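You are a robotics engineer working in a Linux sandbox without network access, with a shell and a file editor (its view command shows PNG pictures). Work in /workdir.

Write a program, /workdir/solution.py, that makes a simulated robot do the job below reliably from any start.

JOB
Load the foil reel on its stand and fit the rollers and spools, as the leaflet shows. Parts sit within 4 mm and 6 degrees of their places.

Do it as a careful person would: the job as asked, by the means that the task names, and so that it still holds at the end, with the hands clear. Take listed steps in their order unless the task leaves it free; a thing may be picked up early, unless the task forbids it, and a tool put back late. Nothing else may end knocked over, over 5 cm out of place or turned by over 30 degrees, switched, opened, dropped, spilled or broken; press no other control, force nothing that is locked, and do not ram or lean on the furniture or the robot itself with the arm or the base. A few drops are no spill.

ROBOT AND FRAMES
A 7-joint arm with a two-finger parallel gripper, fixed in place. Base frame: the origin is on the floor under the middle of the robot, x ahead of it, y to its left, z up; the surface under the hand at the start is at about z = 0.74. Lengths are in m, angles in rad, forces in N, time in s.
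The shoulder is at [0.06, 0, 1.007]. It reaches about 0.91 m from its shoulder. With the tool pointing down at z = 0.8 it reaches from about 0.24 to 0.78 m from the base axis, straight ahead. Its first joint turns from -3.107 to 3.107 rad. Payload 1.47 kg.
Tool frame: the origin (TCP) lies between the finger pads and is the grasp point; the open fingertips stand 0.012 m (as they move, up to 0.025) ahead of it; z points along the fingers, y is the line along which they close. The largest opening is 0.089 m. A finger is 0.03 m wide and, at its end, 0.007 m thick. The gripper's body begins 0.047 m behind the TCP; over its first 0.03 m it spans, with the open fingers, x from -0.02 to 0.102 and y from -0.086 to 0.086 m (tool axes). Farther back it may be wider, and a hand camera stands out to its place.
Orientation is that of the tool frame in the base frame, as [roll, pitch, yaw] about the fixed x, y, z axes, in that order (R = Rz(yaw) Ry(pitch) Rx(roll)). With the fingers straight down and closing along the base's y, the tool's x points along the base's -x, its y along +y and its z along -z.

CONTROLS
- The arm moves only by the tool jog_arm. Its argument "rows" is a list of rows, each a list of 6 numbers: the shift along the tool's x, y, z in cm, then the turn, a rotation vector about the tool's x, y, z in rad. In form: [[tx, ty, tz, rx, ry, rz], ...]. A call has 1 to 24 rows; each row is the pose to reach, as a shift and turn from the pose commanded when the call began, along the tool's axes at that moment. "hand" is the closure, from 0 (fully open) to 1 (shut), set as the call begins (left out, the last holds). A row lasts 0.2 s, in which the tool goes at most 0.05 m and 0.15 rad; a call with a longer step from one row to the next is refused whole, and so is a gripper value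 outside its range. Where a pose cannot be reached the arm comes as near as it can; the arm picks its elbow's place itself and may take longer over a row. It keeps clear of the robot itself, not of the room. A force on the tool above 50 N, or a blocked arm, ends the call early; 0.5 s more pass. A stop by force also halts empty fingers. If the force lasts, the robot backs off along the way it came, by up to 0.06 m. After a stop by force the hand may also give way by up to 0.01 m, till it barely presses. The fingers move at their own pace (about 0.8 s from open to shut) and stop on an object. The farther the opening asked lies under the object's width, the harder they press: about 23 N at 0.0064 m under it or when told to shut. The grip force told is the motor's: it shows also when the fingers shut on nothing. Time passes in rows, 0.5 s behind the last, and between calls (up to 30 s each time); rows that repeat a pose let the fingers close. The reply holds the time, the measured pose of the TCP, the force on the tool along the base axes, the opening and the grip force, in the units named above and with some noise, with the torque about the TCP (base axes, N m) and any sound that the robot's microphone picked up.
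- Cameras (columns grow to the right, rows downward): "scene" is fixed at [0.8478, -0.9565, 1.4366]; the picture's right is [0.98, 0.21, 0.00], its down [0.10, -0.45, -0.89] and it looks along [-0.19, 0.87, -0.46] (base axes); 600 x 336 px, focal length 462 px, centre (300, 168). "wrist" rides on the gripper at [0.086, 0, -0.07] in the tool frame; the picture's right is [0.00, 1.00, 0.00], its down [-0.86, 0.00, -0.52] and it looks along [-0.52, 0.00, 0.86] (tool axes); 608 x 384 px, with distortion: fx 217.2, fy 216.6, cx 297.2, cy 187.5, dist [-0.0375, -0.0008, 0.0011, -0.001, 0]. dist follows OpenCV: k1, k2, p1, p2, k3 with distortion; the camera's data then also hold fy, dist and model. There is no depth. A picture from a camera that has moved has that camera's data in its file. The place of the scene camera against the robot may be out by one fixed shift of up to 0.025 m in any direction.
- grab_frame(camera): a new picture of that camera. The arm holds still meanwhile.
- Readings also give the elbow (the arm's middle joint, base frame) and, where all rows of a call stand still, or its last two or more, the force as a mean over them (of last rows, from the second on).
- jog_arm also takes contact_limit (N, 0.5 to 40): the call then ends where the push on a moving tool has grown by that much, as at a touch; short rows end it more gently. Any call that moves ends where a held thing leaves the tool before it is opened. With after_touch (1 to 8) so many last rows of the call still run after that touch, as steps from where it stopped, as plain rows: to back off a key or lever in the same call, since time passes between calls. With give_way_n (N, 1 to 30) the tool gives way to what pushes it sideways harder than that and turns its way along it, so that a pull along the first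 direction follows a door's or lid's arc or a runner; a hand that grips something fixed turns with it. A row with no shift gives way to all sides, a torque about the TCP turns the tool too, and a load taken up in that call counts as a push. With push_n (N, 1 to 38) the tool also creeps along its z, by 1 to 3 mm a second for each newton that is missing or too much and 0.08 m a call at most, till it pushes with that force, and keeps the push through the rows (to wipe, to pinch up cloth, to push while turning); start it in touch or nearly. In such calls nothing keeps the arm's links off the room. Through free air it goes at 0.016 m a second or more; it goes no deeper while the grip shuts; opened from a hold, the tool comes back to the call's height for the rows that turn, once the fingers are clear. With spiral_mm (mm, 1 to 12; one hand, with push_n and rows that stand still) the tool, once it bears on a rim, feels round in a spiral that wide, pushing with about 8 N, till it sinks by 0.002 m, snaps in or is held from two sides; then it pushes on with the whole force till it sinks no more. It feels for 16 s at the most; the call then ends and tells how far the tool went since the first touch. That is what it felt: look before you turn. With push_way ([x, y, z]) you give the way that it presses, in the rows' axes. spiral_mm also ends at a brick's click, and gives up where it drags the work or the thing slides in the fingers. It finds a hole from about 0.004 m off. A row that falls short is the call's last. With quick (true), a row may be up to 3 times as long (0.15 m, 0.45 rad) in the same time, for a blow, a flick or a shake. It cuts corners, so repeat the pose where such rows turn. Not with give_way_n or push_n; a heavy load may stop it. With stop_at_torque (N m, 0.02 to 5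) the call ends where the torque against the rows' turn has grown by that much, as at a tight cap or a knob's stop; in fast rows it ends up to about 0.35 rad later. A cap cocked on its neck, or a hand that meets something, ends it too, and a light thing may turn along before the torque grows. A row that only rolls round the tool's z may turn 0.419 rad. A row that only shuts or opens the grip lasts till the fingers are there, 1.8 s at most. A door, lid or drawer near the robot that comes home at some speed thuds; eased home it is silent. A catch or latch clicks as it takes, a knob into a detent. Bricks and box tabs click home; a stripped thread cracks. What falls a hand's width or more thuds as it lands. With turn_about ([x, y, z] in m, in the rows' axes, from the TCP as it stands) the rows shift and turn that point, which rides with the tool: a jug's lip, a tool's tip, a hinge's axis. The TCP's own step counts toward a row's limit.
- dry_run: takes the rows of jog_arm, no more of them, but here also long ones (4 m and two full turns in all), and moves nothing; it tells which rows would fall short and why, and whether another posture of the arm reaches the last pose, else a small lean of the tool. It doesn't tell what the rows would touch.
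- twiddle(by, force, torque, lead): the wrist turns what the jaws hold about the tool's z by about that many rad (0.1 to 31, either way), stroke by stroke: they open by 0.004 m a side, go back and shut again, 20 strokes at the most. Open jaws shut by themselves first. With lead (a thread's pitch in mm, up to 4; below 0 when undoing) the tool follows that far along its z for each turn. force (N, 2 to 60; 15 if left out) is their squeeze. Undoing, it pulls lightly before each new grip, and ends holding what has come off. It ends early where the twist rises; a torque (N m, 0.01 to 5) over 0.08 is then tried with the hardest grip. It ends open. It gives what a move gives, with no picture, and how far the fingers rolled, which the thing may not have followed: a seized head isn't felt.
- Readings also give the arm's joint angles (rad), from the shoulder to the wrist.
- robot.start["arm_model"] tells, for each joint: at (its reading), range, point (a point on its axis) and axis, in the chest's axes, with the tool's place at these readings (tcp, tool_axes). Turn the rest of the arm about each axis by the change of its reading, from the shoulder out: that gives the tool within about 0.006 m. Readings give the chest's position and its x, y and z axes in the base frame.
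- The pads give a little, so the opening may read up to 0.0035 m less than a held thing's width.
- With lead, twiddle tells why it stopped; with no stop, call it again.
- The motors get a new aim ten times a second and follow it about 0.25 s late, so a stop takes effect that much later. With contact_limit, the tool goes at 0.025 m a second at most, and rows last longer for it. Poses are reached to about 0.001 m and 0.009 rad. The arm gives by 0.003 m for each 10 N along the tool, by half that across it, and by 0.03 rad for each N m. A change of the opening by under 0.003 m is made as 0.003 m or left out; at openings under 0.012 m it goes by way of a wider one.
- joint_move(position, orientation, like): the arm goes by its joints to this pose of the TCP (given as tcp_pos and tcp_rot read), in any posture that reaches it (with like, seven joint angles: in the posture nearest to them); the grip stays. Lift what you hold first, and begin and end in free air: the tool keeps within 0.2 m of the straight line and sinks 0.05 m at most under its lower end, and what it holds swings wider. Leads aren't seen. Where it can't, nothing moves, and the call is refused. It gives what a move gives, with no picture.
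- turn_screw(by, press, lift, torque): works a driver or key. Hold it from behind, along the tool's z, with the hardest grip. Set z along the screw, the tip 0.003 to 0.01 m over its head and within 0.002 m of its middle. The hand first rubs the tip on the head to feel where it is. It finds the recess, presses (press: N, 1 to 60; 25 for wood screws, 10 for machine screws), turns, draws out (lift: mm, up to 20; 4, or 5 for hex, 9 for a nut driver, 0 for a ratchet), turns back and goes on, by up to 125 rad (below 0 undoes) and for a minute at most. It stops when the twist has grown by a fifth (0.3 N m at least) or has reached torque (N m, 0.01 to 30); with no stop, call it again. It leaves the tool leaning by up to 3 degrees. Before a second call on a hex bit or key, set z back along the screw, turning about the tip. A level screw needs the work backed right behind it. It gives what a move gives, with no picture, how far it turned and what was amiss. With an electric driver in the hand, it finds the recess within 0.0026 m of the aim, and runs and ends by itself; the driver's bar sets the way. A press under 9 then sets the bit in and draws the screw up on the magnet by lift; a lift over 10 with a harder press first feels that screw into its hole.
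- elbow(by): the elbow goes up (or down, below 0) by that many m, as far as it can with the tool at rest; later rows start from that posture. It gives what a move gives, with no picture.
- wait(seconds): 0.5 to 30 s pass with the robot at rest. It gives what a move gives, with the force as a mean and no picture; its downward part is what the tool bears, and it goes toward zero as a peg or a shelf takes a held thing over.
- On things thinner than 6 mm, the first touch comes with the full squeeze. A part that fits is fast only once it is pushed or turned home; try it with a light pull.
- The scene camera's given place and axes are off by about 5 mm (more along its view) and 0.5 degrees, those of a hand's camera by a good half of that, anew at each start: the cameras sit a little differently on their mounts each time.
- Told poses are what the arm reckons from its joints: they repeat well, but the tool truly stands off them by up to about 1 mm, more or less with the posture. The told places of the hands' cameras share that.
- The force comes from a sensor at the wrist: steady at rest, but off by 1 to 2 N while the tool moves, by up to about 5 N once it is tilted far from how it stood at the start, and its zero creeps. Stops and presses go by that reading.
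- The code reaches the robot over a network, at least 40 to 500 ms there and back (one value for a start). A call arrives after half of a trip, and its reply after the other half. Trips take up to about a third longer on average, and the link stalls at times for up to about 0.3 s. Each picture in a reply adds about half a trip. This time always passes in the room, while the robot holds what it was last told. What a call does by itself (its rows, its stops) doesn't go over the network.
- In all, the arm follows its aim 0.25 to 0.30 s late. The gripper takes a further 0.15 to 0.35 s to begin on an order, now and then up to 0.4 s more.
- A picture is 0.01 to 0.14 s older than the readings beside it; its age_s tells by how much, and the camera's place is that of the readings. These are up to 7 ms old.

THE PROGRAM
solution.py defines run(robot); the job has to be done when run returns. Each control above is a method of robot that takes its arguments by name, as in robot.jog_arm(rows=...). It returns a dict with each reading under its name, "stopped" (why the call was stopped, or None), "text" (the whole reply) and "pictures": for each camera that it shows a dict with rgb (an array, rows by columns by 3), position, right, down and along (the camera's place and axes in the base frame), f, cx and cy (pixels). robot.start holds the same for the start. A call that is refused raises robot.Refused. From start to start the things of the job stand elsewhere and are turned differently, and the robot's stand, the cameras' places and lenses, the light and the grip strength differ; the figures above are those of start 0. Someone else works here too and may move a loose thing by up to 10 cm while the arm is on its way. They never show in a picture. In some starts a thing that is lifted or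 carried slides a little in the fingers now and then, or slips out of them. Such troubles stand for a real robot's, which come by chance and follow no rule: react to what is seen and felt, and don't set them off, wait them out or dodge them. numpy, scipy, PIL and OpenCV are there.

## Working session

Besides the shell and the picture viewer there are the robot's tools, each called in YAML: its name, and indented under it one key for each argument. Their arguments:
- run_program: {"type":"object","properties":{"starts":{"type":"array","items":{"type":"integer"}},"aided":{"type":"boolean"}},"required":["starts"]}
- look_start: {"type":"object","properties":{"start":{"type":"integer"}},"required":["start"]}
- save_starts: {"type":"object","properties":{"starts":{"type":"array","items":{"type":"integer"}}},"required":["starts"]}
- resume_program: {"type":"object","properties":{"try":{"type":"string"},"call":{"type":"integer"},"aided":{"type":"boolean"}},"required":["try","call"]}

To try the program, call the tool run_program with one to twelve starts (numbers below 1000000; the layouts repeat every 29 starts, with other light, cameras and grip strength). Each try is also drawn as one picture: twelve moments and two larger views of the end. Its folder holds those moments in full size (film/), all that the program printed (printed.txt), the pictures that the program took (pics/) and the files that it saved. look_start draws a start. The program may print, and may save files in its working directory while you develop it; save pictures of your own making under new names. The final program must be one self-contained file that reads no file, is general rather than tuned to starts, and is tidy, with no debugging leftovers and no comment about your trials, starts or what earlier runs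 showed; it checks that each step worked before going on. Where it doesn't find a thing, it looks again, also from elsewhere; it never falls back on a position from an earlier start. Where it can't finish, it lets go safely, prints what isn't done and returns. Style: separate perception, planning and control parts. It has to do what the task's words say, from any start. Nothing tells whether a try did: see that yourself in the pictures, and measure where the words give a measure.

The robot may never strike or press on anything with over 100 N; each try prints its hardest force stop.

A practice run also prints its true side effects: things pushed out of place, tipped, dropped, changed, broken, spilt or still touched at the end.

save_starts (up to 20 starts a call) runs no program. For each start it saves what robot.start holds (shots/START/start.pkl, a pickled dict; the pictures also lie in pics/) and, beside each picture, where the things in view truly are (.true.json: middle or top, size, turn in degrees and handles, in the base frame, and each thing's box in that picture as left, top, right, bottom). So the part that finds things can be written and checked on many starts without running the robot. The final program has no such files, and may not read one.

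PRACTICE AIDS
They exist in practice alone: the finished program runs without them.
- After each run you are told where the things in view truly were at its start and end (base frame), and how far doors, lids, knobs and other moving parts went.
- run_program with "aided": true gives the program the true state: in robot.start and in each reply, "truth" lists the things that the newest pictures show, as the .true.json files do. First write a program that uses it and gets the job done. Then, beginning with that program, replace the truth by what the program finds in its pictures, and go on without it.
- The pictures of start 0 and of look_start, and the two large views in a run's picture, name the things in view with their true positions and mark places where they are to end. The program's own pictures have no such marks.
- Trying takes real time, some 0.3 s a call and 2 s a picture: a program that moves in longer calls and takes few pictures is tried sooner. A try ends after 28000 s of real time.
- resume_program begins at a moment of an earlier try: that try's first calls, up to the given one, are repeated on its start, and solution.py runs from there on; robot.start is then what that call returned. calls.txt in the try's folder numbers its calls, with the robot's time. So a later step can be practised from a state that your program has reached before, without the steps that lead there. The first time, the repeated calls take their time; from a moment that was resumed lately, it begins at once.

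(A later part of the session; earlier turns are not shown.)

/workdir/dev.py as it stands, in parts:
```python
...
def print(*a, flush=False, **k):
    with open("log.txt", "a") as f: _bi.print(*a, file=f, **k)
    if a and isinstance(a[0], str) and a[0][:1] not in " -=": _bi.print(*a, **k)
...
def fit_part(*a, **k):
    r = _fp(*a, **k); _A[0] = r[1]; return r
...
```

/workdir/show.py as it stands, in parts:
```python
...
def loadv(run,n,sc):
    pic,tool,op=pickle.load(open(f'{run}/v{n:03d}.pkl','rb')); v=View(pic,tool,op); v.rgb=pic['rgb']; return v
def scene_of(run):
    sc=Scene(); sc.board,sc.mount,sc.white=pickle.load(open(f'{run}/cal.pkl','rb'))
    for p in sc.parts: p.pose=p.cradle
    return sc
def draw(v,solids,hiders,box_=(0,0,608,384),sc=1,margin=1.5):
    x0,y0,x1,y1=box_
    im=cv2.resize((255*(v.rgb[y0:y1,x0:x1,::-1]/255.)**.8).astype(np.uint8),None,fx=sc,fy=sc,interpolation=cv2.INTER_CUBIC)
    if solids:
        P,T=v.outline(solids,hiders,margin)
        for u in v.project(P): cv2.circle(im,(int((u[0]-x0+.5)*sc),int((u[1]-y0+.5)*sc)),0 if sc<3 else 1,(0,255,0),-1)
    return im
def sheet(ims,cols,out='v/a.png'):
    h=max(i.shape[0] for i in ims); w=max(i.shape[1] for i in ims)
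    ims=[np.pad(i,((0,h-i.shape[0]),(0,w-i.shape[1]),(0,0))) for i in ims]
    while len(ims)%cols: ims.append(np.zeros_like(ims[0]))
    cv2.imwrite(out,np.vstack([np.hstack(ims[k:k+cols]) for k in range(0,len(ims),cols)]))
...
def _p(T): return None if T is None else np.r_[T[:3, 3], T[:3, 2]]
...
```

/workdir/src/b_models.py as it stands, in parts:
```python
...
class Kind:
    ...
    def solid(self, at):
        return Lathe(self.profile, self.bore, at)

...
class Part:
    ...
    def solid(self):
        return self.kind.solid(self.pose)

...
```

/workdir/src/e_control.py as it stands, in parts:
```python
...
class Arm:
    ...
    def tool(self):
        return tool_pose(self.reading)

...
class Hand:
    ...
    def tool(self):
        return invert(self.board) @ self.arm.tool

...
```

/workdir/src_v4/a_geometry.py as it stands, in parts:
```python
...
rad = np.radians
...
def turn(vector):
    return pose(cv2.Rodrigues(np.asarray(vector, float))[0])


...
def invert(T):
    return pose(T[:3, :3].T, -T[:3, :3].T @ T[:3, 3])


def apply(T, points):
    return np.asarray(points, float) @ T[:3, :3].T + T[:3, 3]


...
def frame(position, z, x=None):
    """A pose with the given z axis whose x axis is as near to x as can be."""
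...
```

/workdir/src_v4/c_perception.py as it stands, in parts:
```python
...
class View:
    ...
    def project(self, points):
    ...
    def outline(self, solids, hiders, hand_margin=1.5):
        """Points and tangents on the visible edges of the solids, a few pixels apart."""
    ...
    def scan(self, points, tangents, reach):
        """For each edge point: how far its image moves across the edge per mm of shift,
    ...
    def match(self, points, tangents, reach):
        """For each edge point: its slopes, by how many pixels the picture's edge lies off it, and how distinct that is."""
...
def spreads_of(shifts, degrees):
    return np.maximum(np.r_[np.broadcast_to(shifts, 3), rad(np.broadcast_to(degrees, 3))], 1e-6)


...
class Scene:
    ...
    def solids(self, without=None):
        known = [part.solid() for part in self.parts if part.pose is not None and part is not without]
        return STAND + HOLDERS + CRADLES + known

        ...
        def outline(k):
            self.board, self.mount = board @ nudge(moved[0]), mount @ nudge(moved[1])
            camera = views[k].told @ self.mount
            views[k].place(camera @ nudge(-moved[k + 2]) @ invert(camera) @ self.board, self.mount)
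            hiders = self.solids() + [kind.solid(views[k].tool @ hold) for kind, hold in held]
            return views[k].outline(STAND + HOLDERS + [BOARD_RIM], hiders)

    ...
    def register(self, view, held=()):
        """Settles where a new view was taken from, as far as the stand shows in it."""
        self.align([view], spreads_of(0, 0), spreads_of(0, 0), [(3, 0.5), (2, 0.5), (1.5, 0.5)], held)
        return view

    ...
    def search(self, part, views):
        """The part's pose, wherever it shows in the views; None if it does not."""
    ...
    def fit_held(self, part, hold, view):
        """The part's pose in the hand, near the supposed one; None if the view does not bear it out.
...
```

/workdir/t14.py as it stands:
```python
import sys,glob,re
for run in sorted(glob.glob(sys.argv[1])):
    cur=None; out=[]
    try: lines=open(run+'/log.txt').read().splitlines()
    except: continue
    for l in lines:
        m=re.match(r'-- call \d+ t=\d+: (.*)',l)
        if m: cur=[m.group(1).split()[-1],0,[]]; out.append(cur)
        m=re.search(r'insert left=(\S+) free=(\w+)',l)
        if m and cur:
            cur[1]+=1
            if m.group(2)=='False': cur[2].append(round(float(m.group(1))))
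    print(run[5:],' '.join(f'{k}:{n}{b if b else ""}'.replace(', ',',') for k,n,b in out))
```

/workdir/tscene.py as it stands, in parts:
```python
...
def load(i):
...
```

```bash
cd /workdir; ls runs/025_start153 | grep -v "^v[0-9]\|state"; python t14.py 'runs/025*'; grep -v "register\|trace" runs/025_start153/log.txt | awk '/lock pin/ && /^-- /{f=1} f' | cut -c1-200 | head -150
```

```text
cal.pkl
calls.txt
film
film.png
log.txt
pics
printed.txt
solution.py
025_start146 disc:8 cone:8 reel:5 cone:6 collar:4 pin:0 pin:5 roller:4 roller:4 spool:6 spool:6
025_start148 disc:8 cone:8 reel:5 cone:6 collar:4 pin:5 roller:4 roller:4 spool:8[32] spool:6
025_start150 disc:8 cone:8 reel:0 reel:5 cone:6 collar:4 pin:5[2] roller:4 roller:4 spool:6 spool:0 spool:6
025_start152 disc:8 cone:8 reel:5 cone:6[1] collar:4 pin:6[22] roller:4 roller:4 spool:6 spool:0 spool:8[32]
025_start153 disc:8 cone:8 reel:5 cone:6[-1] collar:4 pin:0 pin:5 roller:4 roller:4 spool:84[30,30,30,30,30,30,30,30,31,30,22,22,22,24,28,28,24,24,23,23,32,31,31,32,32,31,31,31,31,31,31,31,31,30,31,31,31,31,31,31,31,31,31,31,31,31,31,31,31,31,31,31,31,31,31,31,31,31,31,30,31,31,31,30,31,31,30]
025_start156 disc:8 cone:8 reel:0 reel:0 reel:0 reel:5 cone:6 collar:4 pin:5 roller:4 roller:4 spool:34[19,20,19,20,21,20,24,21,19,22,19,21,18,18,20,17,19] spool:0 spool:6
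025_start159 disc:8 cone:8 reel:5 cone:6 collar:4 pin:0 pin:5 roller:4[0] roller:4 spool:8[32] spool:0 spool:7[1]
025_start160 disc:8 cone:8 reel:5 reel:1 cone:6 collar:4 pin:0 pin:5 roller:0 roller:4 roller:4 spool:6 spool:6
025_start161 disc:8 cone:8 reel:5 cone:6 collar:4[20] pin:5 roller:4 roller:4 spool:8[32] spool:6
025_start162 disc:8 cone:8 reel:5 cone:6[2] collar:4 pin:5 roller:4 roller:4 spool:0 spool:7 spool:0 spool:6
025_start163 disc:8 cone:8 reel:5 cone:6 collar:6[7] pin:5 roller:4[0] roller:4 spool:6 spool:6
025_start164 disc:8 cone:0 cone:0 cone:8 reel:5 cone:6 collar:4 pin:5 roller:4 roller:0 roller:5 spool:6 spool:6
-- call 196 t=491: lock pin
  view 30 t=494
  view 31 t=501
    check edge spool at=[187.03 -57.98  14.37  -0.01  -0.01   1.  ] d=[-0.03  0.09 -0.63] agree=0.73
    settle at=[219.92  30.26   9.     0.18   0.98   0.  ] merit=0.71
    check lock pin at=[219.7   30.35   9.04   0.17   0.99   0.01] d=[-0.21  0.09  0.04] agree=0.58
== lock pin 1.0s G0.7 w18.0 [-25.75   0.    18.5   -1.     0.     0.  ] take z[ 0.    0.01 -1.  ] x[-0.17 -0.99 -0.01] c1.0 leave z[-0.87  0.5  -0.  ] x[-0.  0.  1.] c1.5
    opening 34.0 -> 33.9 F=0.0
  view 32 t=508
    check lock pin at=None d=None agree=0.13
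lock pin: it is not where it was.
-- call 204 t=508: lock pin
  view 33 t=511
  view 34 t=516
    check edge spool at=[187.52 -58.59  13.51   0.    -0.     1.  ] d=[ 0.45 -0.51 -1.49] agree=0.84
    search lock pin at=[151.55 -41.78   7.     0.93  -0.33  -0.16] t=2.74
  view 35 t=524
  view 36 t=531
    check edge spool at=[187.46 -58.21  14.39  -0.01  -0.01   1.  ] d=[ 0.39 -0.13 -0.61] agree=0.72
    settle at=[151.52 -41.45   7.     0.94  -0.32  -0.16] merit=0.71
    check lock pin at=[151.51 -41.42   6.99   0.94  -0.32  -0.15] d=[-0.02  0.03 -0.01] agree=0.58
== lock pin 0.4s G0.7 w18.0 [-25.75   0.    18.5   -1.     0.     0.  ] take z[-0.15  0.05 -0.99] x[-0.94  0.32  0.15] c0.7 leave z[-0.87  0.5  -0.  ] x[-0.  0.  1.] c1.2
    opening 34.0 -> 33.9 F=0.2
  view 37 t=540
    check lock pin at=[151.58 -41.83   6.97   0.94  -0.32  -0.15] d=[ 0.07 -0.41 -0.02] agree=0.71
    check lock pin at=[151.49 -41.68   7.23   0.94  -0.32  -0.16] d=[-0.09  0.15  0.26] agree=0.59
    opening 0.0 -> 17.9 F=24.0
    gripped opening=17.9 force=[0.2 0.  0.4] q=[ 0.24  0.63  0.04  1.72  0.17  0.84 -1.87]
  view 38 t=568
    fit_held firm=0.62 loose=0.71 slide=[-0.85 -0.59  2.23]
    held d=[-0.67 -0.35 -0.58 -0.    0.51 -0.08] agree=0.71 t=0.07
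    insert left=26.24 free=True push=[ 0.71 -0.43 -0.  ] beside=[0.6  0.84 0.  ]
    insert left=19.34 free=True push=[-0.14 -0.14 -0.2 ] beside=[-0.18 -0.07  0.  ]
    insert left=11.84 free=True push=[0.07 0.35 0.1 ] beside=[-0.33 -0.07  0.  ]
    insert left=5.54 free=True push=[ 0.14 -0.28 -0.  ] beside=[0.45 0.29 0.  ]
    insert left=0.24 free=True push=[ 0.28 -0.85  2.6 ] beside=[ 0.23 -0.05  0.  ]
    opening 27.0 -> 26.5 F=0.1
  view 39 t=593
    check lock pin at=[ 64.34  80.05 105.38   0.    -0.01  -1.  ] d=[-0.37 -0.16  0.14] agree=0.77
    confirm errors=[0.38 0.29 0.33] seated=True
-- call 243 t=593: guide roller
  view 40 t=604
    check guide roller at=[-329.53 -119.58   11.02    1.     -0.      0.  ] d=[ 0.33 -0.37  0.15] agree=0.85
    check guide roller at=[-329.42  -54.69   11.14    1.     -0.      0.  ] d=[ 0.38 -0.51  0.01] agree=0.8
== guide roller 0.8s G2.0 w22.0 [ 0.    0.   22.46  1.    0.    0.  ] take z[ 0. -0. -1.] x[ 1. -0.  0.] c0.1 leave z[ 0.    0.77 -0.64] x[ 1. -0.  0.] c1.1
    opening 38.0 -> 37.4 F=0.1
  view 41 t=609
    check guide roller at=[-329.73  -54.33   11.07    1.      0.      0.01] d=[-0.31  0.36 -0.07] agree=0.77
    check guide roller at=[-330.03  -54.35   10.61    1.     -0.      0.  ] d=[-0.3  -0.03 -0.46] agree=0.77
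    opening 0.0 -> 21.8 F=23.7
    gripped opening=21.8 force=[ 0.2  0.6 -0.2] q=[ 1.16  0.49  0.01  1.94 -0.01  0.71  1.97]
    swing [ 0.49  0.14  0.    2.57 -0.4  -0.25  1.8 ] [ 0.34  0.14  0.19  2.58 -0.24 -0.24  1.65] [-0.01  0.09  0.3  -0.21 -0.13 -0.03]
    swing [ 0.34  0.13  0.    2.73 -0.59 -0.63  1.77] [ 0.26  0.13  0.1   2.74 -0.55 -0.63  1.74] [-0.08 -0.13  0.15  0.18  0.32  0.09]
  view 42 t=637
    fit_held firm=0.6 loose=0.58 slide=[-0.42  0.73 -0.8 ]
    held d=[-0.24  0.78 -0.22  0.   -0.37  0.12] agree=0.58 t=0.08
    insert left=19.36 free=True push=[0.14 0.28 0.2 ] beside=[-0.89 -0.75  0.  ]
    insert left=12.56 free=True push=[0.42 0.28 0.5 ] beside=[0.39 0.26 0.  ]
    insert left=5.46 free=True push=[0.5  0.49 0.1 ] beside=[0.24 0.42 0.  ]
    insert left=0.36 free=True push=[ 0.28 -0.43  2.8 ] beside=[-0.18 -0.14  0.  ]
    opening 31.0 -> 31.2 F=0.1
  view 43 t=657
    check guide roller at=[-31.84  -9.3   39.13   1.    -0.01  -0.01] d=[ 0.    0.71 -0.66] agree=0.54
    confirm errors=[-0.47  0.61  0.46] seated=True
-- call 276 t=657: guide roller
    swing [ 0.65  0.15  0.    2.58 -0.27 -0.26  1.99] [ 0.53  0.14  0.14  2.58 -0.15 -0.26  1.88] [-0.26 -0.16 -0.15 -0.04 -0.2  -0.06]
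  view 44 t=664
    check guide roller at=[-329.54 -119.73   10.89    1.     -0.      0.  ] d=[ 0.32 -0.51  0.03] agree=0.79
== guide roller 0.4s G2.0 w22.0 [ 0.    0.   22.46  1.    0.    0.  ] take z[ 0. -0. -1.] x[ 1. -0.  0.] c0.1 leave z[ 0.  0. -1.] x[1. 0. 0.] c0.0
    opening 38.0 -> 37.8 F=0.2
  view 45 t=668
    check guide roller at=[-329.52 -119.41   10.8     1.      0.     -0.  ] d=[ 0.02  0.31 -0.09] agree=0.68
    check guide roller at=[-329.65 -119.45   10.48    1.      0.     -0.  ] d=[-0.13 -0.03 -0.32] agree=0.72
    opening 0.0 -> 21.8 F=23.5
    gripped opening=21.8 force=[ 0.  -1.2  2.8] q=[ 1.19  0.33  0.03  2.2  -0.01  0.61  2.  ]
  view 46 t=690
    fit_held firm=0.7 loose=0.7 slide=[-0.29  0.36  0.09]
    held d=[-0.23  0.36 -0.2   0.    0.46  0.2 ] agree=0.7 t=0.08
    insert left=19.72 free=True push=[-0.14  0.   -0.2 ] beside=[-0.73  0.    0.  ]
    insert left=12.92 free=True push=[ 0.    0.14 -0.2 ] beside=[ 0.26 -0.56  0.  ]
    insert left=5.42 free=True push=[ 0.28 -0.28 -0.4 ] beside=[0.06 0.07 0.  ]
    insert left=0.22 free=True push=[-0.01 -2.26  2.9 ] beside=[ 0.06 -0.35  0.  ]
    opening 31.0 -> 31.2 F=0.0
  view 47 t=711
    check guide roller at=[-31.26 -54.6   40.07   1.     0.     0.01] d=[0.04 0.61 0.26] agree=0.72
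    confirm errors=[0.47 0.38 0.68] seated=True
-- call 305 t=711: edge spool
  view 48 t=716
  view 49 t=722
    settle at=[426.24   2.9   15.    -0.     0.     1.  ] merit=0.66
    check edge spool at=[426.3    2.9   14.89  -0.     0.     1.  ] d=[ 0.06  0.   -0.11] agree=0.66
== edge spool 0.6s G1.9 w25.8 [-7.    0.   14.86  0.5   0.   -0.87] take z[ 0.01  0.5  -0.87] x[0.01 0.87 0.5 ] c0.8 leave z[ 0.17 -0.47 -0.87] x[ 0.3  -0.81  0.5 ] c1.5
    opening 41.8 -> 42.1 F=0.1
  view 50 t=729
    check edge spool at=[426.11   2.74  14.93   0.     0.     1.  ] d=[-0.19 -0.16  0.04] agree=0.87
    check edge spool at=[426.27   2.78  14.96  -0.01   0.01   1.  ] d=[0.15 0.04 0.03] agree=0.71
    opening 0.0 -> 24.6 F=24.5
    gripped opening=24.6 force=[-0.1 -0.6  0.1] q=[-0.09  1.19  0.03  0.85  0.49  0.81 -1.14]
  view 51 t=766
    fit_held firm=0.54 loose=0.76 slide=[1.45 0.38 3.39]
    held d=[-2.2   0.37  2.91  0.03 -6.43  0.02] agree=0.76 t=0.04
  view 52 t=768
    fit_held firm=0.78 loose=0.77 slide=[-0.74  0.25 -0.54]
    held d=[-0.58  0.29 -0.6  -0.13 -0.29 -0.1 ] agree=0.77 t=0.06
    insert left=34.46 free=True push=[ 0.   -0.57 -0.1 ] beside=[0.44 0.3  0.  ]
    STOP stopped in row 12: the force on the tool changed by as much as was ask [0.7, 0.0, 0.0]
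    insert left=30.26 free=False push=[ 0.35 -0.07  0.2 ] beside=[ 0.23 -0.18  0.  ]
    insert left=29.87 free=True push=[-1.06 -0.79  4.7 ] beside=[-0.69  1.45  0.  ]
    STOP stopped in row 6: the force on the tool changed by as much as was aske [0.3, 0.0, 0.7]
    insert left=29.87 free=False push=[ 0.42  0.42 -0.1 ] beside=[-0.55  1.45  0.  ]
    STOP stopped in row 12: the force on the tool changed by as much as was ask [0.3, 0.7, 0.0]
    insert left=29.96 free=False push=[-0.49 -0.07 -0.  ] beside=[-0.27  0.6   0.  ]
    STOP stopped in row 12: the force on the tool changed by as much as was ask [0.5, 0.8, 0.0]
    insert left=30.26 free=False push=[-0.14  0.42  0.  ] beside=[ 0.58 -1.1   0.  ]
    STOP stopped in row 12: the force on the tool changed by as much as was ask [0.3, 0.1, 0.2]
    insert left=30.06 free=False push=[-0.  -0.   0.1] beside=[-0.48 -0.61  0.  ]
    insert left=29.97 free=True push=[ 0.21 -1.07  5.  ] beside=[0.58 1.3  0.  ]
    STOP stopped in row 6: the force on the tool changed by as much as was aske [0.3, 0.4, 0.5]
    insert left=29.97 free=False push=[-0.14  0.42  0.  ] beside=[0.51 1.52 0.  ]
    STOP stopped in row 12: the force on the tool changed by as much as was ask [0.5, 0.8, -0.3]
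    insert left=30.26 free=False push=[-0.07  0.07  0.  ] beside=[1.01 0.31 0.  ]
    insert left=30.06 free=True push=[0.92 0.34 4.1 ] beside=[-0.9   0.53  0.  ]
    STOP stopped in row 5: the force on the tool changed by as much as was aske [0.1, -0.1, 0.5]
    insert left=30.06 free=False push=[ 0.35 -0.07 -0.1 ] beside=[-0.97  0.6   0.  ]
    STOP stopped in row 11: the force on the tool changed by as much as was ask [0.5, 0.1, 0.7]
    insert left=30.66 free=False push=[ 0.21 -0.21  0.6 ] beside=[ 0.23 -1.88  0.  ]
    STOP stopped in row 12: the force on the tool changed by as much as was ask [0.5, 0.3, 0.1]
    insert left=30.46 free=False push=[-0.14 -0.    0.3 ] beside=[ 1.36 -1.6   0.  ]
    insert left=29.27 free=True push=[-0.71  0.84  1.7 ] beside=[-1.47  3.22  0.  ]
    insert left=22.37 free=True push=[0.28 4.38 1.61] beside=[-1.47  3.94  0.  ]
    STOP stopped in row 5: the force on the tool changed by as much as was aske [2.1, 2.9, -0.1]
    insert left=22.27 free=False push=[-1.13  6.08 -1.19] beside=[-1.4   3.87  0.  ]
    insert left=22.37 free=True push=[0.64 1.19 4.2 ] beside=[-1.18  3.94  0.  ]
    STOP stopped in row 6: the force on the tool changed by as much as was aske [2.5, 1.3, 0.1]
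    insert left=22.27 free=False push=[-0.14  3.54 -0.29] beside=[-1.18  3.8   0.  ]
    STOP stopped in row 12: the force on the tool changed by as much as was ask [0.5, 0.2, 0.3]
    insert left=22.47 free=False push=[-0.  -0.   0.5] beside=[-1.04  4.22  0.  ]
    STOP stopped in row 8: the force on the tool changed by as much as was aske [0.7, -0.1, -0.3]
    insert left=24.37 free=False push=[ 1.77 -1.2   0.4 ] beside=[-1.4   4.29  0.  ]
    STOP stopped in row 10: the force on the tool changed by as much as was ask [0.4, 0.2, -0.2]
    insert left=27.58 free=False push=[ 1.7  -1.27  0.7 ] beside=[-1.82  5.41  0.  ]
    STOP stopped in row 12: the force on the tool changed by as much as was ask [0.3, 0.7, -0.1]
    insert left=28.38 free=False push=[-0.28  0.   -0.3 ] beside=[-1.54  6.12  0.  ]
    insert left=27.07 free=True push=[ 0.78 -1.07  3.9 ] beside=[-1.54  5.27  0.  ]
    STOP stopped in row 7: the force on the tool changed by as much as was aske [1.8, 0.3, -3.3]
    insert left=24.27 free=False push=[ 0.42 -0.    0.3 ] beside=[-1.54  4.29  0.  ]
    STOP stopped in row 12: the force on the tool changed by as much as was ask [1.0, -0.2, 0.5]
    insert left=24.17 free=False push=[ 0.57 -0.14  0.7 ] beside=[-1.82  4.43  0.  ]
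    STOP stopped in row 12: the force on the tool changed by as much as was ask [-0.3, -0.3, 0.1]
    insert left=23.07 free=False push=[-0.14 -0.42 -0.1 ] beside=[-1.33  4.5   0.  ]
```

```bash
cd /workdir; grep -v "register\|trace\|STOP" runs/025_start153/log.txt | awk '/-- call 305/{f=1} f' | grep -v "insert left=3[01]" | cut -c1-200 | tail -42; echo; grep -v "register\|trace\|STOP" runs/025_start156/log.txt | awk '/edge spool/ && /^-- /{f=1} f' | cut -c1-200 | head -90; cat t7.py
```

```text
  view 52 t=768
    fit_held firm=0.78 loose=0.77 slide=[-0.74  0.25 -0.54]
    held d=[-0.58  0.29 -0.6  -0.13 -0.29 -0.1 ] agree=0.77 t=0.06
    insert left=34.46 free=True push=[ 0.   -0.57 -0.1 ] beside=[0.44 0.3  0.  ]
    insert left=29.87 free=True push=[-1.06 -0.79  4.7 ] beside=[-0.69  1.45  0.  ]
    insert left=29.87 free=False push=[ 0.42  0.42 -0.1 ] beside=[-0.55  1.45  0.  ]
    insert left=29.96 free=False push=[-0.49 -0.07 -0.  ] beside=[-0.27  0.6   0.  ]
    insert left=29.97 free=True push=[ 0.21 -1.07  5.  ] beside=[0.58 1.3  0.  ]
    insert left=29.97 free=False push=[-0.14  0.42  0.  ] beside=[0.51 1.52 0.  ]
    insert left=29.27 free=True push=[-0.71  0.84  1.7 ] beside=[-1.47  3.22  0.  ]
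    insert left=22.37 free=True push=[0.28 4.38 1.61] beside=[-1.47  3.94  0.  ]
    insert left=22.27 free=False push=[-1.13  6.08 -1.19] beside=[-1.4   3.87  0.  ]
    insert left=22.37 free=True push=[0.64 1.19 4.2 ] beside=[-1.18  3.94  0.  ]
    insert left=22.27 free=False push=[-0.14  3.54 -0.29] beside=[-1.18  3.8   0.  ]
    insert left=22.47 free=False push=[-0.  -0.   0.5] beside=[-1.04  4.22  0.  ]
    insert left=24.37 free=False push=[ 1.77 -1.2   0.4 ] beside=[-1.4   4.29  0.  ]
    insert left=27.58 free=False push=[ 1.7  -1.27  0.7 ] beside=[-1.82  5.41  0.  ]
    insert left=28.38 free=False push=[-0.28  0.   -0.3 ] beside=[-1.54  6.12  0.  ]
    insert left=27.07 free=True push=[ 0.78 -1.07  3.9 ] beside=[-1.54  5.27  0.  ]
    insert left=24.27 free=False push=[ 0.42 -0.    0.3 ] beside=[-1.54  4.29  0.  ]
    insert left=24.17 free=False push=[ 0.57 -0.14  0.7 ] beside=[-1.82  4.43  0.  ]
    insert left=23.07 free=False push=[-0.14 -0.42 -0.1 ] beside=[-1.33  4.5   0.  ]
    insert left=23.28 free=False push=[-0.21 -2.9  -0.11] beside=[-2.53  6.84  0.  ]
  view 53 t=931
    fit_held firm=0.72 loose=0.85 slide=[ 0.47 -0.23  2.41]
    held d=[-0.58 -0.11 -0.41  0.15 -4.96  0.12] agree=0.85 t=0.04
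    swing [ 0.86  0.02  0.    2.78  0.44 -0.4  -0.22] [ 1.26  0.03 -0.4   2.78  0.43 -0.4  -0.2 ] [-0.51 -0.33  0.07 -0.23  0.04  0.11]
  view 54 t=948
    fit_held firm=0.67 loose=0.76 slide=[-0.95 -1.01  2.08]
    held d=[-0.8  -0.98 -0.85 -0.07 -0.25 -0.06] agree=0.76 t=0.06
    insert left=33.38 free=True push=[ 0.71 -0.    0.1 ] beside=[-0.01  0.56  0.  ]
  view 55 t=1132
    fit_held firm=0.78 loose=0.82 slide=[0.27 0.01 1.51]
    held d=[ 0.09 -0.08  0.11 -0.03  0.06 -0.03] agree=0.82 t=0.05
    insert left=34.4 free=True push=[ 0.28 -0.    0.  ] beside=[-0.24  0.16  0.  ]
    insert left=29.99 free=False push=[ 0.21  0.64 -0.1 ] beside=[-0.03 -3.72  0.  ]
edge spool: it would not go in.
  view 56 t=1324
    fit_held firm=0.83 loose=0.84 slide=[ 0.86 -0.32  0.63]
    held d=[ 0.59 -0.32  0.65 -0.06  0.23 -0.05] agree=0.84 t=0.04
    opening 34.8 -> 34.7 F=0.0
DEV ABORT

-- call 334 t=876: edge spool
  view 55 t=885
  view 56 t=891
    settle at=[373.7   94.88  15.     0.    -0.     1.  ] merit=0.63
    check edge spool at=[373.74  94.93  14.86  -0.    -0.     1.  ] d=[ 0.04  0.05 -0.14] agree=0.64
== edge spool 1.0s G1.9 w25.8 [-7.    0.   14.86  0.5   0.   -0.87] take z[ 0.47  0.17 -0.87] x[0.81 0.3  0.5 ] c0.8 leave z[ 0.17 -0.47 -0.87] x[ 0.3  -0.81  0.5 ] c1.4
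    opening 36.8 -> 36.9 F=0.0
  view 57 t=899
    check edge spool at=[374.18  95.17  14.94   0.01  -0.     1.  ] d=[0.44 0.24 0.08] agree=0.85
    check edge spool at=[373.9   95.01  14.66   0.     0.01   1.  ] d=[-0.28 -0.16 -0.28] agree=0.69
    opening 0.0 -> 25.2 F=28.3
    gripped opening=25.2 force=[-0.1 -0.2  0.2] q=[ 0.16  1.1  -0.03  1.04 -0.45  0.62  0.9 ]
  view 58 t=931
    fit_held firm=0.47 loose=0.61 slide=[ 0.38 -0.72  3.32]
    held d=[-0.06 -0.22  0.09  0.15 -2.36  0.09] agree=0.61 t=0.06
    insert left=34.24 free=True push=[-0.21  0.07  0.2 ] beside=[ 0.4  -0.09  0.  ]
    insert left=27.24 free=True push=[-2.54  1.41  0.81] beside=[-0.81  0.43  0.  ]
    insert left=20.14 free=True push=[-0.28 -0.28  0.3 ] beside=[-0.95  0.46  0.  ]
    insert left=18.84 free=False push=[ 0.07 -0.07 -0.1 ] beside=[-1.02  0.53  0.  ]
    insert left=20.44 free=False push=[ 4.38 -0.71 -0.11] beside=[-1.16  0.24  0.  ]
    insert left=19.74 free=True push=[ 1.13 -1.    3.9 ] beside=[-0.6   0.39  0.  ]
    insert left=18.94 free=False push=[ 0.14 -0.28  0.4 ] beside=[-0.88  0.39  0.  ]
    insert left=19.64 free=False push=[ 2.33 -0.78  0.7 ] beside=[-1.52  0.18  0.  ]
    insert left=21.44 free=False push=[ 5.73 -1.35  0.39] beside=[-1.45  0.38  0.  ]
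    insert left=21.14 free=True push=[ 3.25 -0.44  3.3 ] beside=[-1.45  0.52  0.  ]
    insert left=19.74 free=False push=[ 2.4  -1.27  0.29] beside=[-1.38  0.6   0.  ]
    insert left=23.64 free=False push=[ 3.04 -1.06  0.19] beside=[-1.59  0.94  0.  ]
    insert left=22.84 free=True push=[-3.18 -1.64  3.8 ] beside=[-1.23  1.15  0.  ]
    insert left=21.44 free=False push=[-4.1   0.14  0.6 ] beside=[-1.16  0.81  0.  ]
    insert left=20.54 free=True push=[-2.12 -2.27  3.09] beside=[-1.23  0.6   0.  ]
    insert left=19.24 free=False push=[-1.41 -1.84  1.49] beside=[-1.16  0.53  0.  ]
    insert left=21.84 free=False push=[-3.96 -3.82  0.69] beside=[-0.88  0.66  0.  ]
    insert left=20.94 free=True push=[-2.4 -1.   1.9] beside=[-0.95  0.74  0.  ]
    insert left=19.14 free=False push=[-2.55 -1.56  1.  ] beside=[-1.02  0.67  0.  ]
    insert left=20.64 free=False push=[-3.82 -1.27  0.7 ] beside=[-0.81  0.45  0.  ]
    insert left=19.64 free=True push=[-2.4   0.14  1.6 ] beside=[-1.09  0.88  0.  ]
    insert left=18.04 free=False push=[-2.26  0.99 -0.3 ] beside=[-0.74  0.53  0.  ]
    insert left=18.04 free=False push=[2.69 0.85 0.7 ] beside=[-1.09  0.32  0.  ]
    insert left=20.24 free=False push=[ 4.03  0.64 -0.5 ] beside=[-1.45  0.39  0.  ]
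    insert left=19.44 free=True push=[ 3.89 -1.36  4.09] beside=[-1.24  0.6   0.  ]
    insert left=17.24 free=False push=[2.69 1.13 0.5 ] beside=[-1.1   0.18  0.  ]
    insert left=18.84 free=False push=[ 0.28 -0.    0.3 ] beside=[-1.38  0.46  0.  ]
    insert left=18.04 free=True push=[ 4.17 -1.93  4.89] beside=[-1.24  0.46  0.  ]
  view 59 t=1087
    fit_held firm=0.56 loose=0.62 slide=[-0.63 -0.68  1.37]
    held d=[-0.05 -0.46 -0.26  0.28  3.14  0.19] agree=0.62 t=0.1
    insert left=34.73 free=True push=[ 0.21 -0.07  0.3 ] beside=[0.29 0.62 0.  ]
    insert left=27.43 free=True push=[-0.42  0.14 -0.1 ] beside=[-0.2  -0.14  0.  ]
    insert left=20.83 free=True push=[ 0.35 -0.07 -0.  ] beside=[-0.13 -0.19  0.  ]
    insert left=13.43 free=True push=[0.28 0.14 0.2 ] beside=[-0.13 -0.17  0.  ]
    insert left=6.33 free=True push=[-1.98  1.27  1.2 ] beside=[0.01 0.13 0.  ]
    insert left=-0.07 free=True push=[ 0.14 -0.43  2.  ] beside=[0.22 0.22 0.  ]
    opening 34.8 -> 35.2 F=0.0
  view 60 t=1116
    check edge spool at=[-89.88 -95.22  26.3    0.01  -0.01   1.  ] d=[-0.05 -0.46 -0.63] agree=0.82
    confirm errors=[-0.7   0.31  0.62] seated=True
-- call 453 t=1116: edge spool
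  view 61 t=1122
  view 62 t=1127
    settle at=[ 429.24 -106.57   15.      0.      0.      1.  ] merit=0.65
    check edge spool at=[ 429.17 -106.62   14.67    0.01    0.      1.  ] d=[-0.07 -0.06 -0.33] agree=0.65
== edge spool 0.3s G1.6 w25.8 [ 0.    0.   14.86 -0.    0.   -1.  ] take z[-0.01 -0.   -1.  ] x[ 0.15 -0.99  0.  ] c0.1 leave z[-0.  0. -1.] x[ 0.17 -0.98 -0.  ] c0.1
    opening 41.8 -> 42.0 F=0.0
  view 63 t=1134
    check edge spool at=[ 429.84 -106.64   14.7    -0.02    0.      1.  ] d=[ 0.67 -0.01  0.03] agree=0.56
    check edge spool at=[ 429.65 -106.48   14.15   -0.02   -0.      1.  ] d=[-0.19  0.16 -0.55] agree=0.62
    opening 0.0 -> 25.2 F=28.4
    gripped opening=25.2 force=[ 0.2 -0.4  0.5] q=[-0.13  0.97 -0.06  1.13  0.04  1.03  2.03]
  view 64 t=1156
    fit_held firm=0.4 loose=0.42 slide=[-0.04 -0.43  0.82]
    held d=None agree=0.21 t=7.29
edge spool: it does not show in the hand as it should.
  view 65 t=1176
    fit_held firm=0.54 loose=0.6 slide=[-0.    0.22  1.84]
    held d=[-0.25  0.22 -0.08 -0.49 -1.82  0.  ] agree=0.6 t=0.04
    opening 34.8 -> 34.8 F=0.1
-- call 483 t=1190: edge spool
  view 66 t=1197
  view 67 t=1204
    settle at=[180.18  -0.58  15.    -0.    -0.     1.  ] merit=0.65
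    check edge spool at=[180.21  -0.54  14.94  -0.01  -0.     1.  ] d=[ 0.03  0.04 -0.06] agree=0.66
== edge spool 0.2s G1.6 w25.8 [ 0.    0.   14.86 -0.    0.   -1.  ] take z[ 0.01  0.   -1.  ] x[0.83 0.55 0.01] c0.1 leave z[-0. -0. -1.] x[ 0.17  0.98 -0.  ] c0.1
    opening 41.8 -> 42.0 F=0.1
  view 68 t=1209
    check edge spool at=[180.13   0.04  14.87  -0.02  -0.01   1.  ] d=[-0.08  0.58 -0.06] agree=0.62
    check edge spool at=[180.2   -0.43  14.81  -0.01  -0.01   1.  ] d=[ 0.07 -0.47 -0.06] agree=0.64
    opening 0.0 -> 24.0 F=28.0
    gripped opening=24.0 force=[ 0.2 -0.3  0.6] q=[ 0.24  0.63  0.    1.72 -0.01  0.78  0.45]
  view 69 t=1230
    fit_held firm=0.49 loose=0.56 slide=[-0.09  0.72  2.49]
from show import *
from show import _p
# t7.py run partindex x y z ax ay az views...
run=sys.argv[1]; sc=scene_of(run); k=int(sys.argv[2]); a=list(map(float,sys.argv[3:9])); p=sc.parts[k]
for q in sc.parts[:k]: q.pose=q.seat
at=frame(a[:3],a[3:]); ims=[]
for n in sys.argv[9:]:
    v=loadv(run,int(n),sc); sc.register(v); u=v.project(at[:3,3]).astype(int); r=int(max(22,1.6*p.kind.body.reach*217/np.linalg.norm(v.eye-at[:3,3])))
    box_=(max(u[0]-r,0),max(u[1]-r,0),min(u[0]+r,608),min(u[1]+r,384)); s=p.kind.solid(at)
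    scl=max(1,int(150/r))
    if box_[2]-box_[0]<5 or box_[3]-box_[1]<5: continue
    ims+= [draw(v,None,[],box_,scl),draw(v,[s,BOARD_RIM],sc.solids(p)+[s,BOARD],box_,scl)]
    print(n,v.eye.round(),fit_part([v],p.kind.image,at,level_pivot(at),spreads_of(3,5),sc.solids(p))[1].__round__(2),sc.tinted(p,at,[v]).round(2),sc.in_sight(p,at,v).round(2))
sheet(ims,4)
```

```bash
cd /workdir; export OMP_NUM_THREADS=1 OPENBLAS_NUM_THREADS=1; cat > t15.py <<'E'
from show import *
from show import _p
# t15.py run partindex hx hy hz ax ay az views...
run=sys.argv[1]; sc=scene_of(run); k=int(sys.argv[2]); a=list(map(float,sys.argv[3:9])); p=sc.parts[k]
for q in sc.parts[:k]: q.pose=q.seat
hold=frame(a[:3],a[3:]); ims=[]
for n in sys.argv[9:]:
    v=loadv(run,int(n),sc); sc.register(v,[(p.kind,hold)]); at=v.tool@hold; u=v.project(at[:3,3]).astype(int); r=int(max(22,1.5*p.kind.body.reach*217/np.linalg.norm(v.eye-at[:3,3])))
    box_=(max(u[0]-r,0),max(u[1]-r,0),min(u[0]+r,608),min(u[1]+r,384)); s=p.kind.solid(at)
    scl=max(1,int(160/r))
    new,ag=fit_part([v],p.kind.solid,at,at,spreads_of(5,10),sc.solids(p),(9,6,4,3,2,1.5,1.5),0)
    s2=p.kind.solid(new)
    ims+= [draw(v,None,[],box_,scl),draw(v,[s],sc.solids(p)+[s],box_,scl,0),draw(v,[s2],sc.solids(p)+[s2],box_,scl,0)]
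    print(n,_p(invert(v.tool)@new),ag, 'world',_p(new))
sheet(ims,3)
E
python t15.py runs/025_start153 8 -7 0 14.86 0.5 0 -0.87 51 53 55
```

```text
51 [-7.88  0.64 17.3   0.52 -0.01 -0.85] 0.6877371680585722 world [-91.16 -96.31  66.51   0.02  -0.02   1.  ]
53 [-9.49  0.01 18.34  0.53  0.03 -0.85] 0.7065563612145138 world [-89.77 -96.12  67.78  -0.06   0.06   1.  ]
55 [-7.62 -0.74 16.66  0.46  0.01 -0.89] 0.6399163839915832 world [-90.17 -91.82  69.5   -0.04  -0.25   0.97]
```

View /workdir/v/a.png

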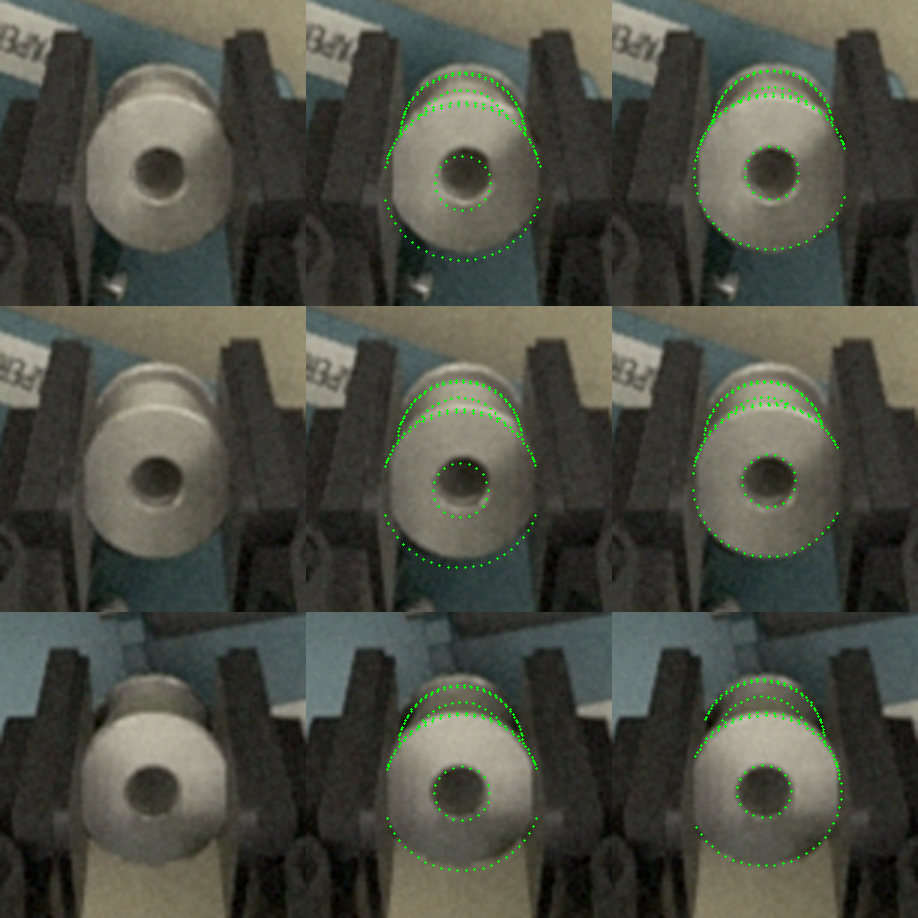

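```bash
cd /workdir; export OMP_NUM_THREADS=1 OPENBLAS_NUM_THREADS=1; cat > t15.py <<'E'
from show import *
from show import _p
# t15.py run partindex hx hy hz ax ay az views...
run=sys.argv[1]; sc=scene_of(run); k=int(sys.argv[2]); a=list(map(float,sys.argv[3:9])); p=sc.parts[k]
for q in sc.parts[:k]: q.pose=q.seat
hold=frame(a[:3],a[3:]); ims=[]
for n in sys.argv[9:]:
    v=loadv(run,int(n),sc); sc.register(v,[(p.kind,hold)]); at=v.tool@hold; u=v.project(at[:3,3]).astype(int); r=int(max(22,1.2*p.kind.body.reach*217/np.linalg.norm(v.eye-at[:3,3])))
    box_=(max(u[0]-r,0),max(u[1]-r,0),min(u[0]+r,608),min(u[1]+r,384))
    scl=max(1,int(210/r))
    h=sc.fit_held(p,hold,v)
    if h is not None: hold=h
    s2=p.kind.solid(v.tool@hold)
    ims+= [draw(v,None,[],box_,scl),draw(v,[s2],sc.solids(p)+[s2],box_,scl,0)]
    print(n,h is not None,_p(hold), 'world',_p(v.tool@hold),'opening',pickle.load(open(f'{run}/v{int(n):03d}.pkl','rb'))[2])
sheet(ims,2)
E
python t15.py runs/025_start153 8 -7 0 14.86 0.5 0 -0.87 51 53
```

```text
51 True [-6.31  0.48 15.73  0.53 -0.01 -0.85] world [-90.82 -96.8   68.65   0.02  -0.03   1.  ] opening 25.6
53 True [-9.35  0.46 18.11  0.54 -0.01 -0.84] world [-90.2  -96.26  68.04  -0.03   0.06   1.  ] opening 24.8
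```

View /workdir/v/a.png

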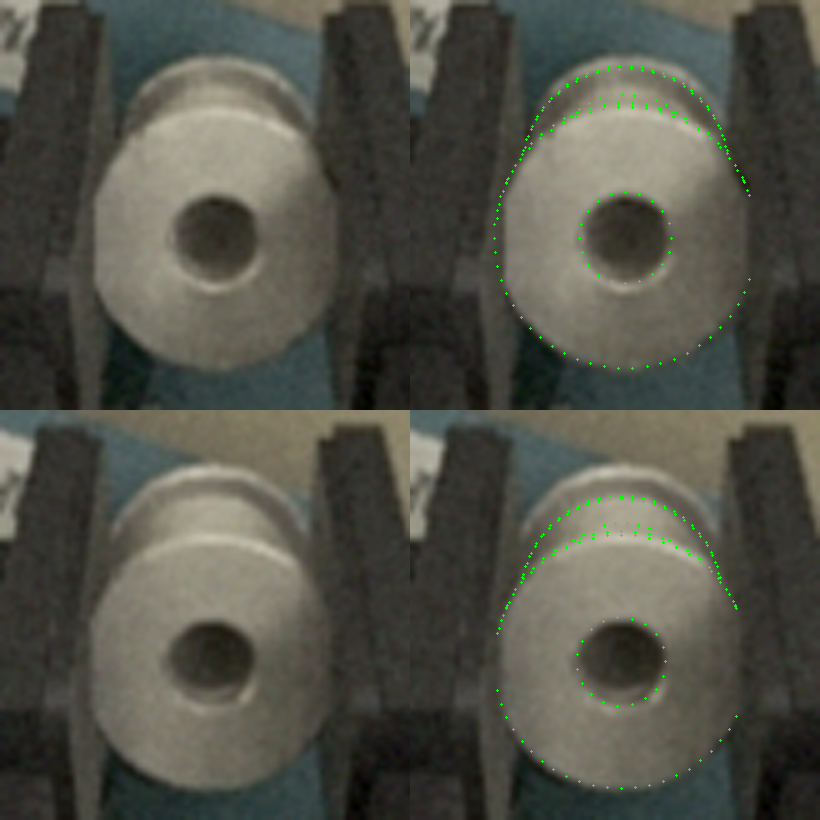

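```bash
cd /workdir; export OMP_NUM_THREADS=1 OPENBLAS_NUM_THREADS=1; cat > t16.py <<'E'
from show import *
from show import _p
run=sys.argv[1]; sc=scene_of(run); k=int(sys.argv[2]); a=list(map(float,sys.argv[3:9])); p=sc.parts[k]
for q in sc.parts[:k]: q.pose=q.seat
hold=frame(a[:3],a[3:]); ims=[]
for n in sys.argv[9:]:
    v=loadv(run,int(n),sc); sc.register(v,[(p.kind,hold)]); guess=v.tool@hold
    closing=v.tool[:3,1]; grip=apply(guess,[0,0,13*np.sign((v.eye-guess[:3,3])@guess[:3,2])]); across=np.cross(closing,guess[:3,3]-v.eye); pivot=frame(grip,np.cross(across,closing),across)
    print('view',n)
    for lean in range(-12,17,4):
        start=pivot@turn(rad(lean)*Y)@invert(pivot)@guess
        at,ag=fit_part([v],p.kind.solid,start,pivot,spreads_of((3,.4,3),(1,4,1)),sc.solids(p),(6,4,3,2,1.5),0)
        s=p.kind.solid(at); P,T=v.outline([s],sc.solids(p)+[s],0); h=invert(v.tool)@at
        sl,rise=v.scan(P,T,1.5); 
        print(f'  {lean:4d} ->',h[:3,3],f'lean {np.degrees(np.cross(hold[:3,2],h[:3,2])[1]):5.1f} agree {ag:.2f} n {len(P)} sum {ag*len(P):.0f} rise {rise[:,2:-2].max(1).sum():.0f}')
E
python t16.py runs/025_start153 8 -7 0 14.86 0.5 0 -0.87 51 53 55;  python t16.py runs/025_start156 8 -7 0 14.86 0.5 0 -0.87 58 59
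```

```text
view 51
   -12 -> [-10.88   0.38  16.9 ] lean -11.6 agree 0.85 n 112 sum 95 rise 4374
    -8 -> [-10.88   0.37  16.92] lean -11.5 agree 0.84 n 114 sum 96 rise 4476
    -4 -> [-9.5   0.38 17.23] lean  -6.6 agree 0.75 n 137 sum 103 rise 5392
     0 -> [-7.65  0.5  17.1 ] lean  -1.5 agree 0.68 n 165 sum 112 rise 5847
     4 -> [-6.78  0.48 17.17] lean   1.3 agree 0.67 n 176 sum 117 rise 6703
     8 -> [-6.69  0.57 17.21] lean   1.6 agree 0.68 n 176 sum 120 rise 6713
    12 -> [-5.12  0.29 17.27] lean   7.3 agree 0.49 n 198 sum 97 rise 5413
    16 -> [-4.56  0.22 17.19] lean  11.4 agree 0.42 n 210 sum 88 rise 4911
view 53
   -12 -> [-12.02   0.25  17.75] lean -11.7 agree 0.86 n 101 sum 87 rise 3320
    -8 -> [-11.99   0.27  17.75] lean -11.6 agree 0.86 n 103 sum 89 rise 3379
    -4 -> [-9.39  0.33 18.13] lean  -2.7 agree 0.71 n 152 sum 107 rise 4825
     0 -> [-9.45  0.31 18.23] lean  -2.4 agree 0.71 n 153 sum 108 rise 4837
     4 -> [-6.2  -0.04 17.53] lean   5.1 agree 0.66 n 177 sum 117 rise 5799
     8 -> [-5.95  0.11 17.4 ] lean   5.5 agree 0.67 n 179 sum 119 rise 5914
    12 -> [-5.49  0.19 17.21] lean   6.5 agree 0.67 n 180 sum 120 rise 5962
    16 -> [-5.66  0.19 17.34] lean   7.3 agree 0.64 n 183 sum 118 rise 6027
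view 55
   -12 -> [-12.04  -0.36  16.25] lean -11.8 agree 0.83 n 104 sum 86 rise 5035
    -8 -> [-12.03  -0.35  16.28] lean -11.6 agree 0.83 n 106 sum 88 rise 5181
    -4 -> [-10.87  -0.46  16.73] lean  -7.0 agree 0.66 n 130 sum 86 rise 5301
     0 -> [-7.66 -0.55 16.6 ] lean   2.2 agree 0.65 n 166 sum 107 rise 5773
     4 -> [-7.14 -0.35 17.01] lean   4.7 agree 0.63 n 175 sum 110 rise 6303
     8 -> [-7.17 -0.37 17.07] lean   4.8 agree 0.63 n 174 sum 110 rise 6239
    12 -> [-7.2  -0.31 17.19] lean   5.2 agree 0.61 n 174 sum 106 rise 6202
    16 -> [-3.82 -0.3  16.54] lean  12.5 agree 0.41 n 196 sum 80 rise 5598
view 58
   -12 -> [-13.17  -0.65  16.02] lean -13.5 agree 0.74 n 115 sum 85 rise 3337
    -8 -> [-11.25  -0.67  16.58] lean  -6.5 agree 0.67 n 155 sum 104 rise 4305
    -4 -> [-11.13  -0.63  16.47] lean  -6.4 agree 0.66 n 158 sum 104 rise 4382
     0 -> [-8.73 -0.94 16.92] lean   1.8 agree 0.64 n 183 sum 117 rise 4535
     4 -> [-8.68 -0.82 16.89] lean   1.9 agree 0.61 n 185 sum 113 rise 4575
     8 -> [-8.67 -0.77 16.89] lean   2.0 agree 0.60 n 188 sum 114 rise 4651
    12 -> [-7.73 -0.44 17.82] lean   6.7 agree 0.44 n 206 sum 90 rise 4291
    16 -> [-5.81 -0.56 17.39] lean  10.6 agree 0.37 n 216 sum 79 rise 3982
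view 59
   -12 -> [-10.89  -0.66  14.86] lean  -7.2 agree 0.55 n 146 sum 81 rise 3857
    -8 -> [-11.02  -0.68  15.03] lean  -7.0 agree 0.58 n 150 sum 87 rise 3977
    -4 -> [-10.09  -0.9   15.72] lean  -2.0 agree 0.59 n 173 sum 102 rise 4061
     0 -> [-8.22 -0.74 15.06] lean   1.2 agree 0.58 n 188 sum 110 rise 4501
     4 -> [-8.33 -0.74 15.17] lean   1.3 agree 0.59 n 189 sum 111 rise 4526
     8 -> [-7.92 -0.69 15.03] lean   2.1 agree 0.57 n 190 sum 108 rise 4515
    12 -> [-4.91 -0.16 14.64] lean   8.8 agree 0.34 n 220 sum 76 rise 4003
    16 -> [-3.17 -0.47 16.63] lean  17.4 agree 0.34 n 232 sum 78 rise 3489
```

```bash
cd /workdir; cat > t17.py <<'E'
import sys,glob,re,numpy as np,collections
D=collections.defaultdict(list)
for run in sorted(glob.glob('runs/02*')):
    try: lines=open(run+'/log.txt').read().splitlines()
    except: continue
    first=False
    for l in lines:
        m=re.match(r'-- call \d+ t=\d+: (.*)',l)
        if m: cur=m.group(1).split()[-1]; first=True
        m=re.search(r'fit_held firm=(\S+) loose=(\S+) slide=\[(.*)\]',l)
        if m and first: D[cur].append([float(m.group(1)),float(m.group(2))]+list(map(float,m.group(3).split()))); first=False
np.set_printoptions(precision=2,suppress=True,linewidth=200)
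for k,v in D.items():
    v=np.array(v); print(k,len(v),'median',np.median(v,0),'p10',np.percentile(v,10,0),'p90',np.percentile(v,90,0))
print(np.array(D['spool']))
E
python t17.py
```

```text
disc 18 median [ 0.66  0.66 -0.16  0.03  0.11] p10 [ 0.6   0.59 -0.84 -0.4  -0.25] p90 [0.71 0.72 0.16 0.54 0.68]
cone 37 median [ 0.63  0.66  0.   -0.06 -0.17] p10 [ 0.46  0.55 -0.44 -0.52 -0.65] p90 [0.8  0.85 0.76 0.46 0.4 ]
collar 18 median [ 0.67  0.68 -0.26 -0.19 -0.08] p10 [ 0.61  0.62 -0.69 -0.57 -0.6 ] p90 [0.74 0.73 0.03 0.23 0.59]
pin 26 median [ 0.66  0.71 -0.69 -0.24  2.  ] p10 [ 0.58  0.62 -1.54 -0.52  0.8 ] p90 [0.71 0.75 0.17 0.29 2.69]
roller 38 median [ 0.65  0.67 -0.13 -0.22 -0.18] p10 [ 0.5   0.54 -0.43 -0.86 -0.83] p90 [0.72 0.72 0.58 0.75 0.75]
spool 40 median [ 0.57  0.61 -0.36 -0.1   1.89] p10 [ 0.51  0.56 -0.84 -0.62  0.71] p90 [0.66 0.76 0.3  0.41 2.91]
[[ 0.57  0.65 -0.57  0.65  1.93]
 [ 0.66  0.76 -0.07 -0.1   2.35]
 [ 0.56  0.57  0.09  0.22  1.36]
 [ 0.59  0.61 -0.7  -0.47  1.2 ]
 [ 0.63  0.64  0.4  -0.62  0.71]
 [ 0.54  0.57 -1.06 -0.34  2.27]
 [ 0.58  0.62 -0.12 -0.01  1.42]
 [ 0.59  0.62  0.1  -0.26  2.03]
 [ 0.6   0.67 -0.5  -0.06  2.36]
 [ 0.56  0.59 -0.49 -0.18  1.71]
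 [ 0.52  0.58  0.29 -0.4   2.06]
 [ 0.58  0.6  -0.86  0.17  1.28]
 [ 0.53  0.53 -0.55  0.05  3.05]
 [ 0.52  0.57 -0.57 -0.38  1.31]
 [ 0.51  0.57  0.2  -0.    2.15]
 [ 0.55  0.56 -0.39 -0.13  0.58]
 [ 0.7   0.79 -0.45 -0.09  2.25]
 [ 0.61  0.57 -0.57  0.08 -2.11]
 [ 0.59  0.61 -0.74  0.18  0.93]
 [ 0.57  0.62 -0.7   0.3   1.95]
 [ 0.66  0.76  0.05  0.02  2.27]
 [ 0.68  0.8  -0.    0.45  1.84]
 [ 0.6   0.61 -0.34  0.07  0.95]
 [ 0.54  0.76  1.45  0.38  3.39]
 [ 0.47  0.61  0.38 -0.72  3.32]
 [ 0.4   0.42 -0.04 -0.43  0.82]
 [ 0.49  0.56 -0.09  0.72  2.49]
 [ 0.57  0.6  -0.25 -0.41  1.49]
 [ 0.59  0.63 -0.27 -0.25  1.71]
 [ 0.56  0.62 -0.6  -0.46  2.42]
 [ 0.54  0.54 -0.43 -0.53  1.55]
 [ 0.58  0.6  -0.84 -0.65  2.27]
 [ 0.56  0.58 -0.53 -0.47  2.44]
 [ 0.62  0.64 -0.34  0.16  0.64]
 [ 0.57  0.63 -1.13  0.19  4.12]
 [ 0.57  0.61  0.34  0.47  1.38]
 [ 0.75  0.76 -0.81 -0.62  0.69]
 [ 0.62  0.65 -0.25  0.41  1.16]
 [ 0.65  0.77 -0.07 -0.62  2.76]
 [ 0.5   0.61 -1.09 -0.61  2.89]]
```

```bash
cd /workdir; export OMP_NUM_THREADS=1 OPENBLAS_NUM_THREADS=1; python t15.py runs/025_start156 9 0 0 14.86 0 0 -1 64 65
```

```text
64 True [-1.67 -0.44 16.13 -0.01  0.01 -1.  ] world [ 27.23 -94.08  66.46  -0.01   0.     1.  ] opening 26.2
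65 True [-1.4   0.14 16.57  0.02  0.   -1.  ] world [179.42  -0.3   39.35   0.02   0.     1.  ] opening 25.8
```

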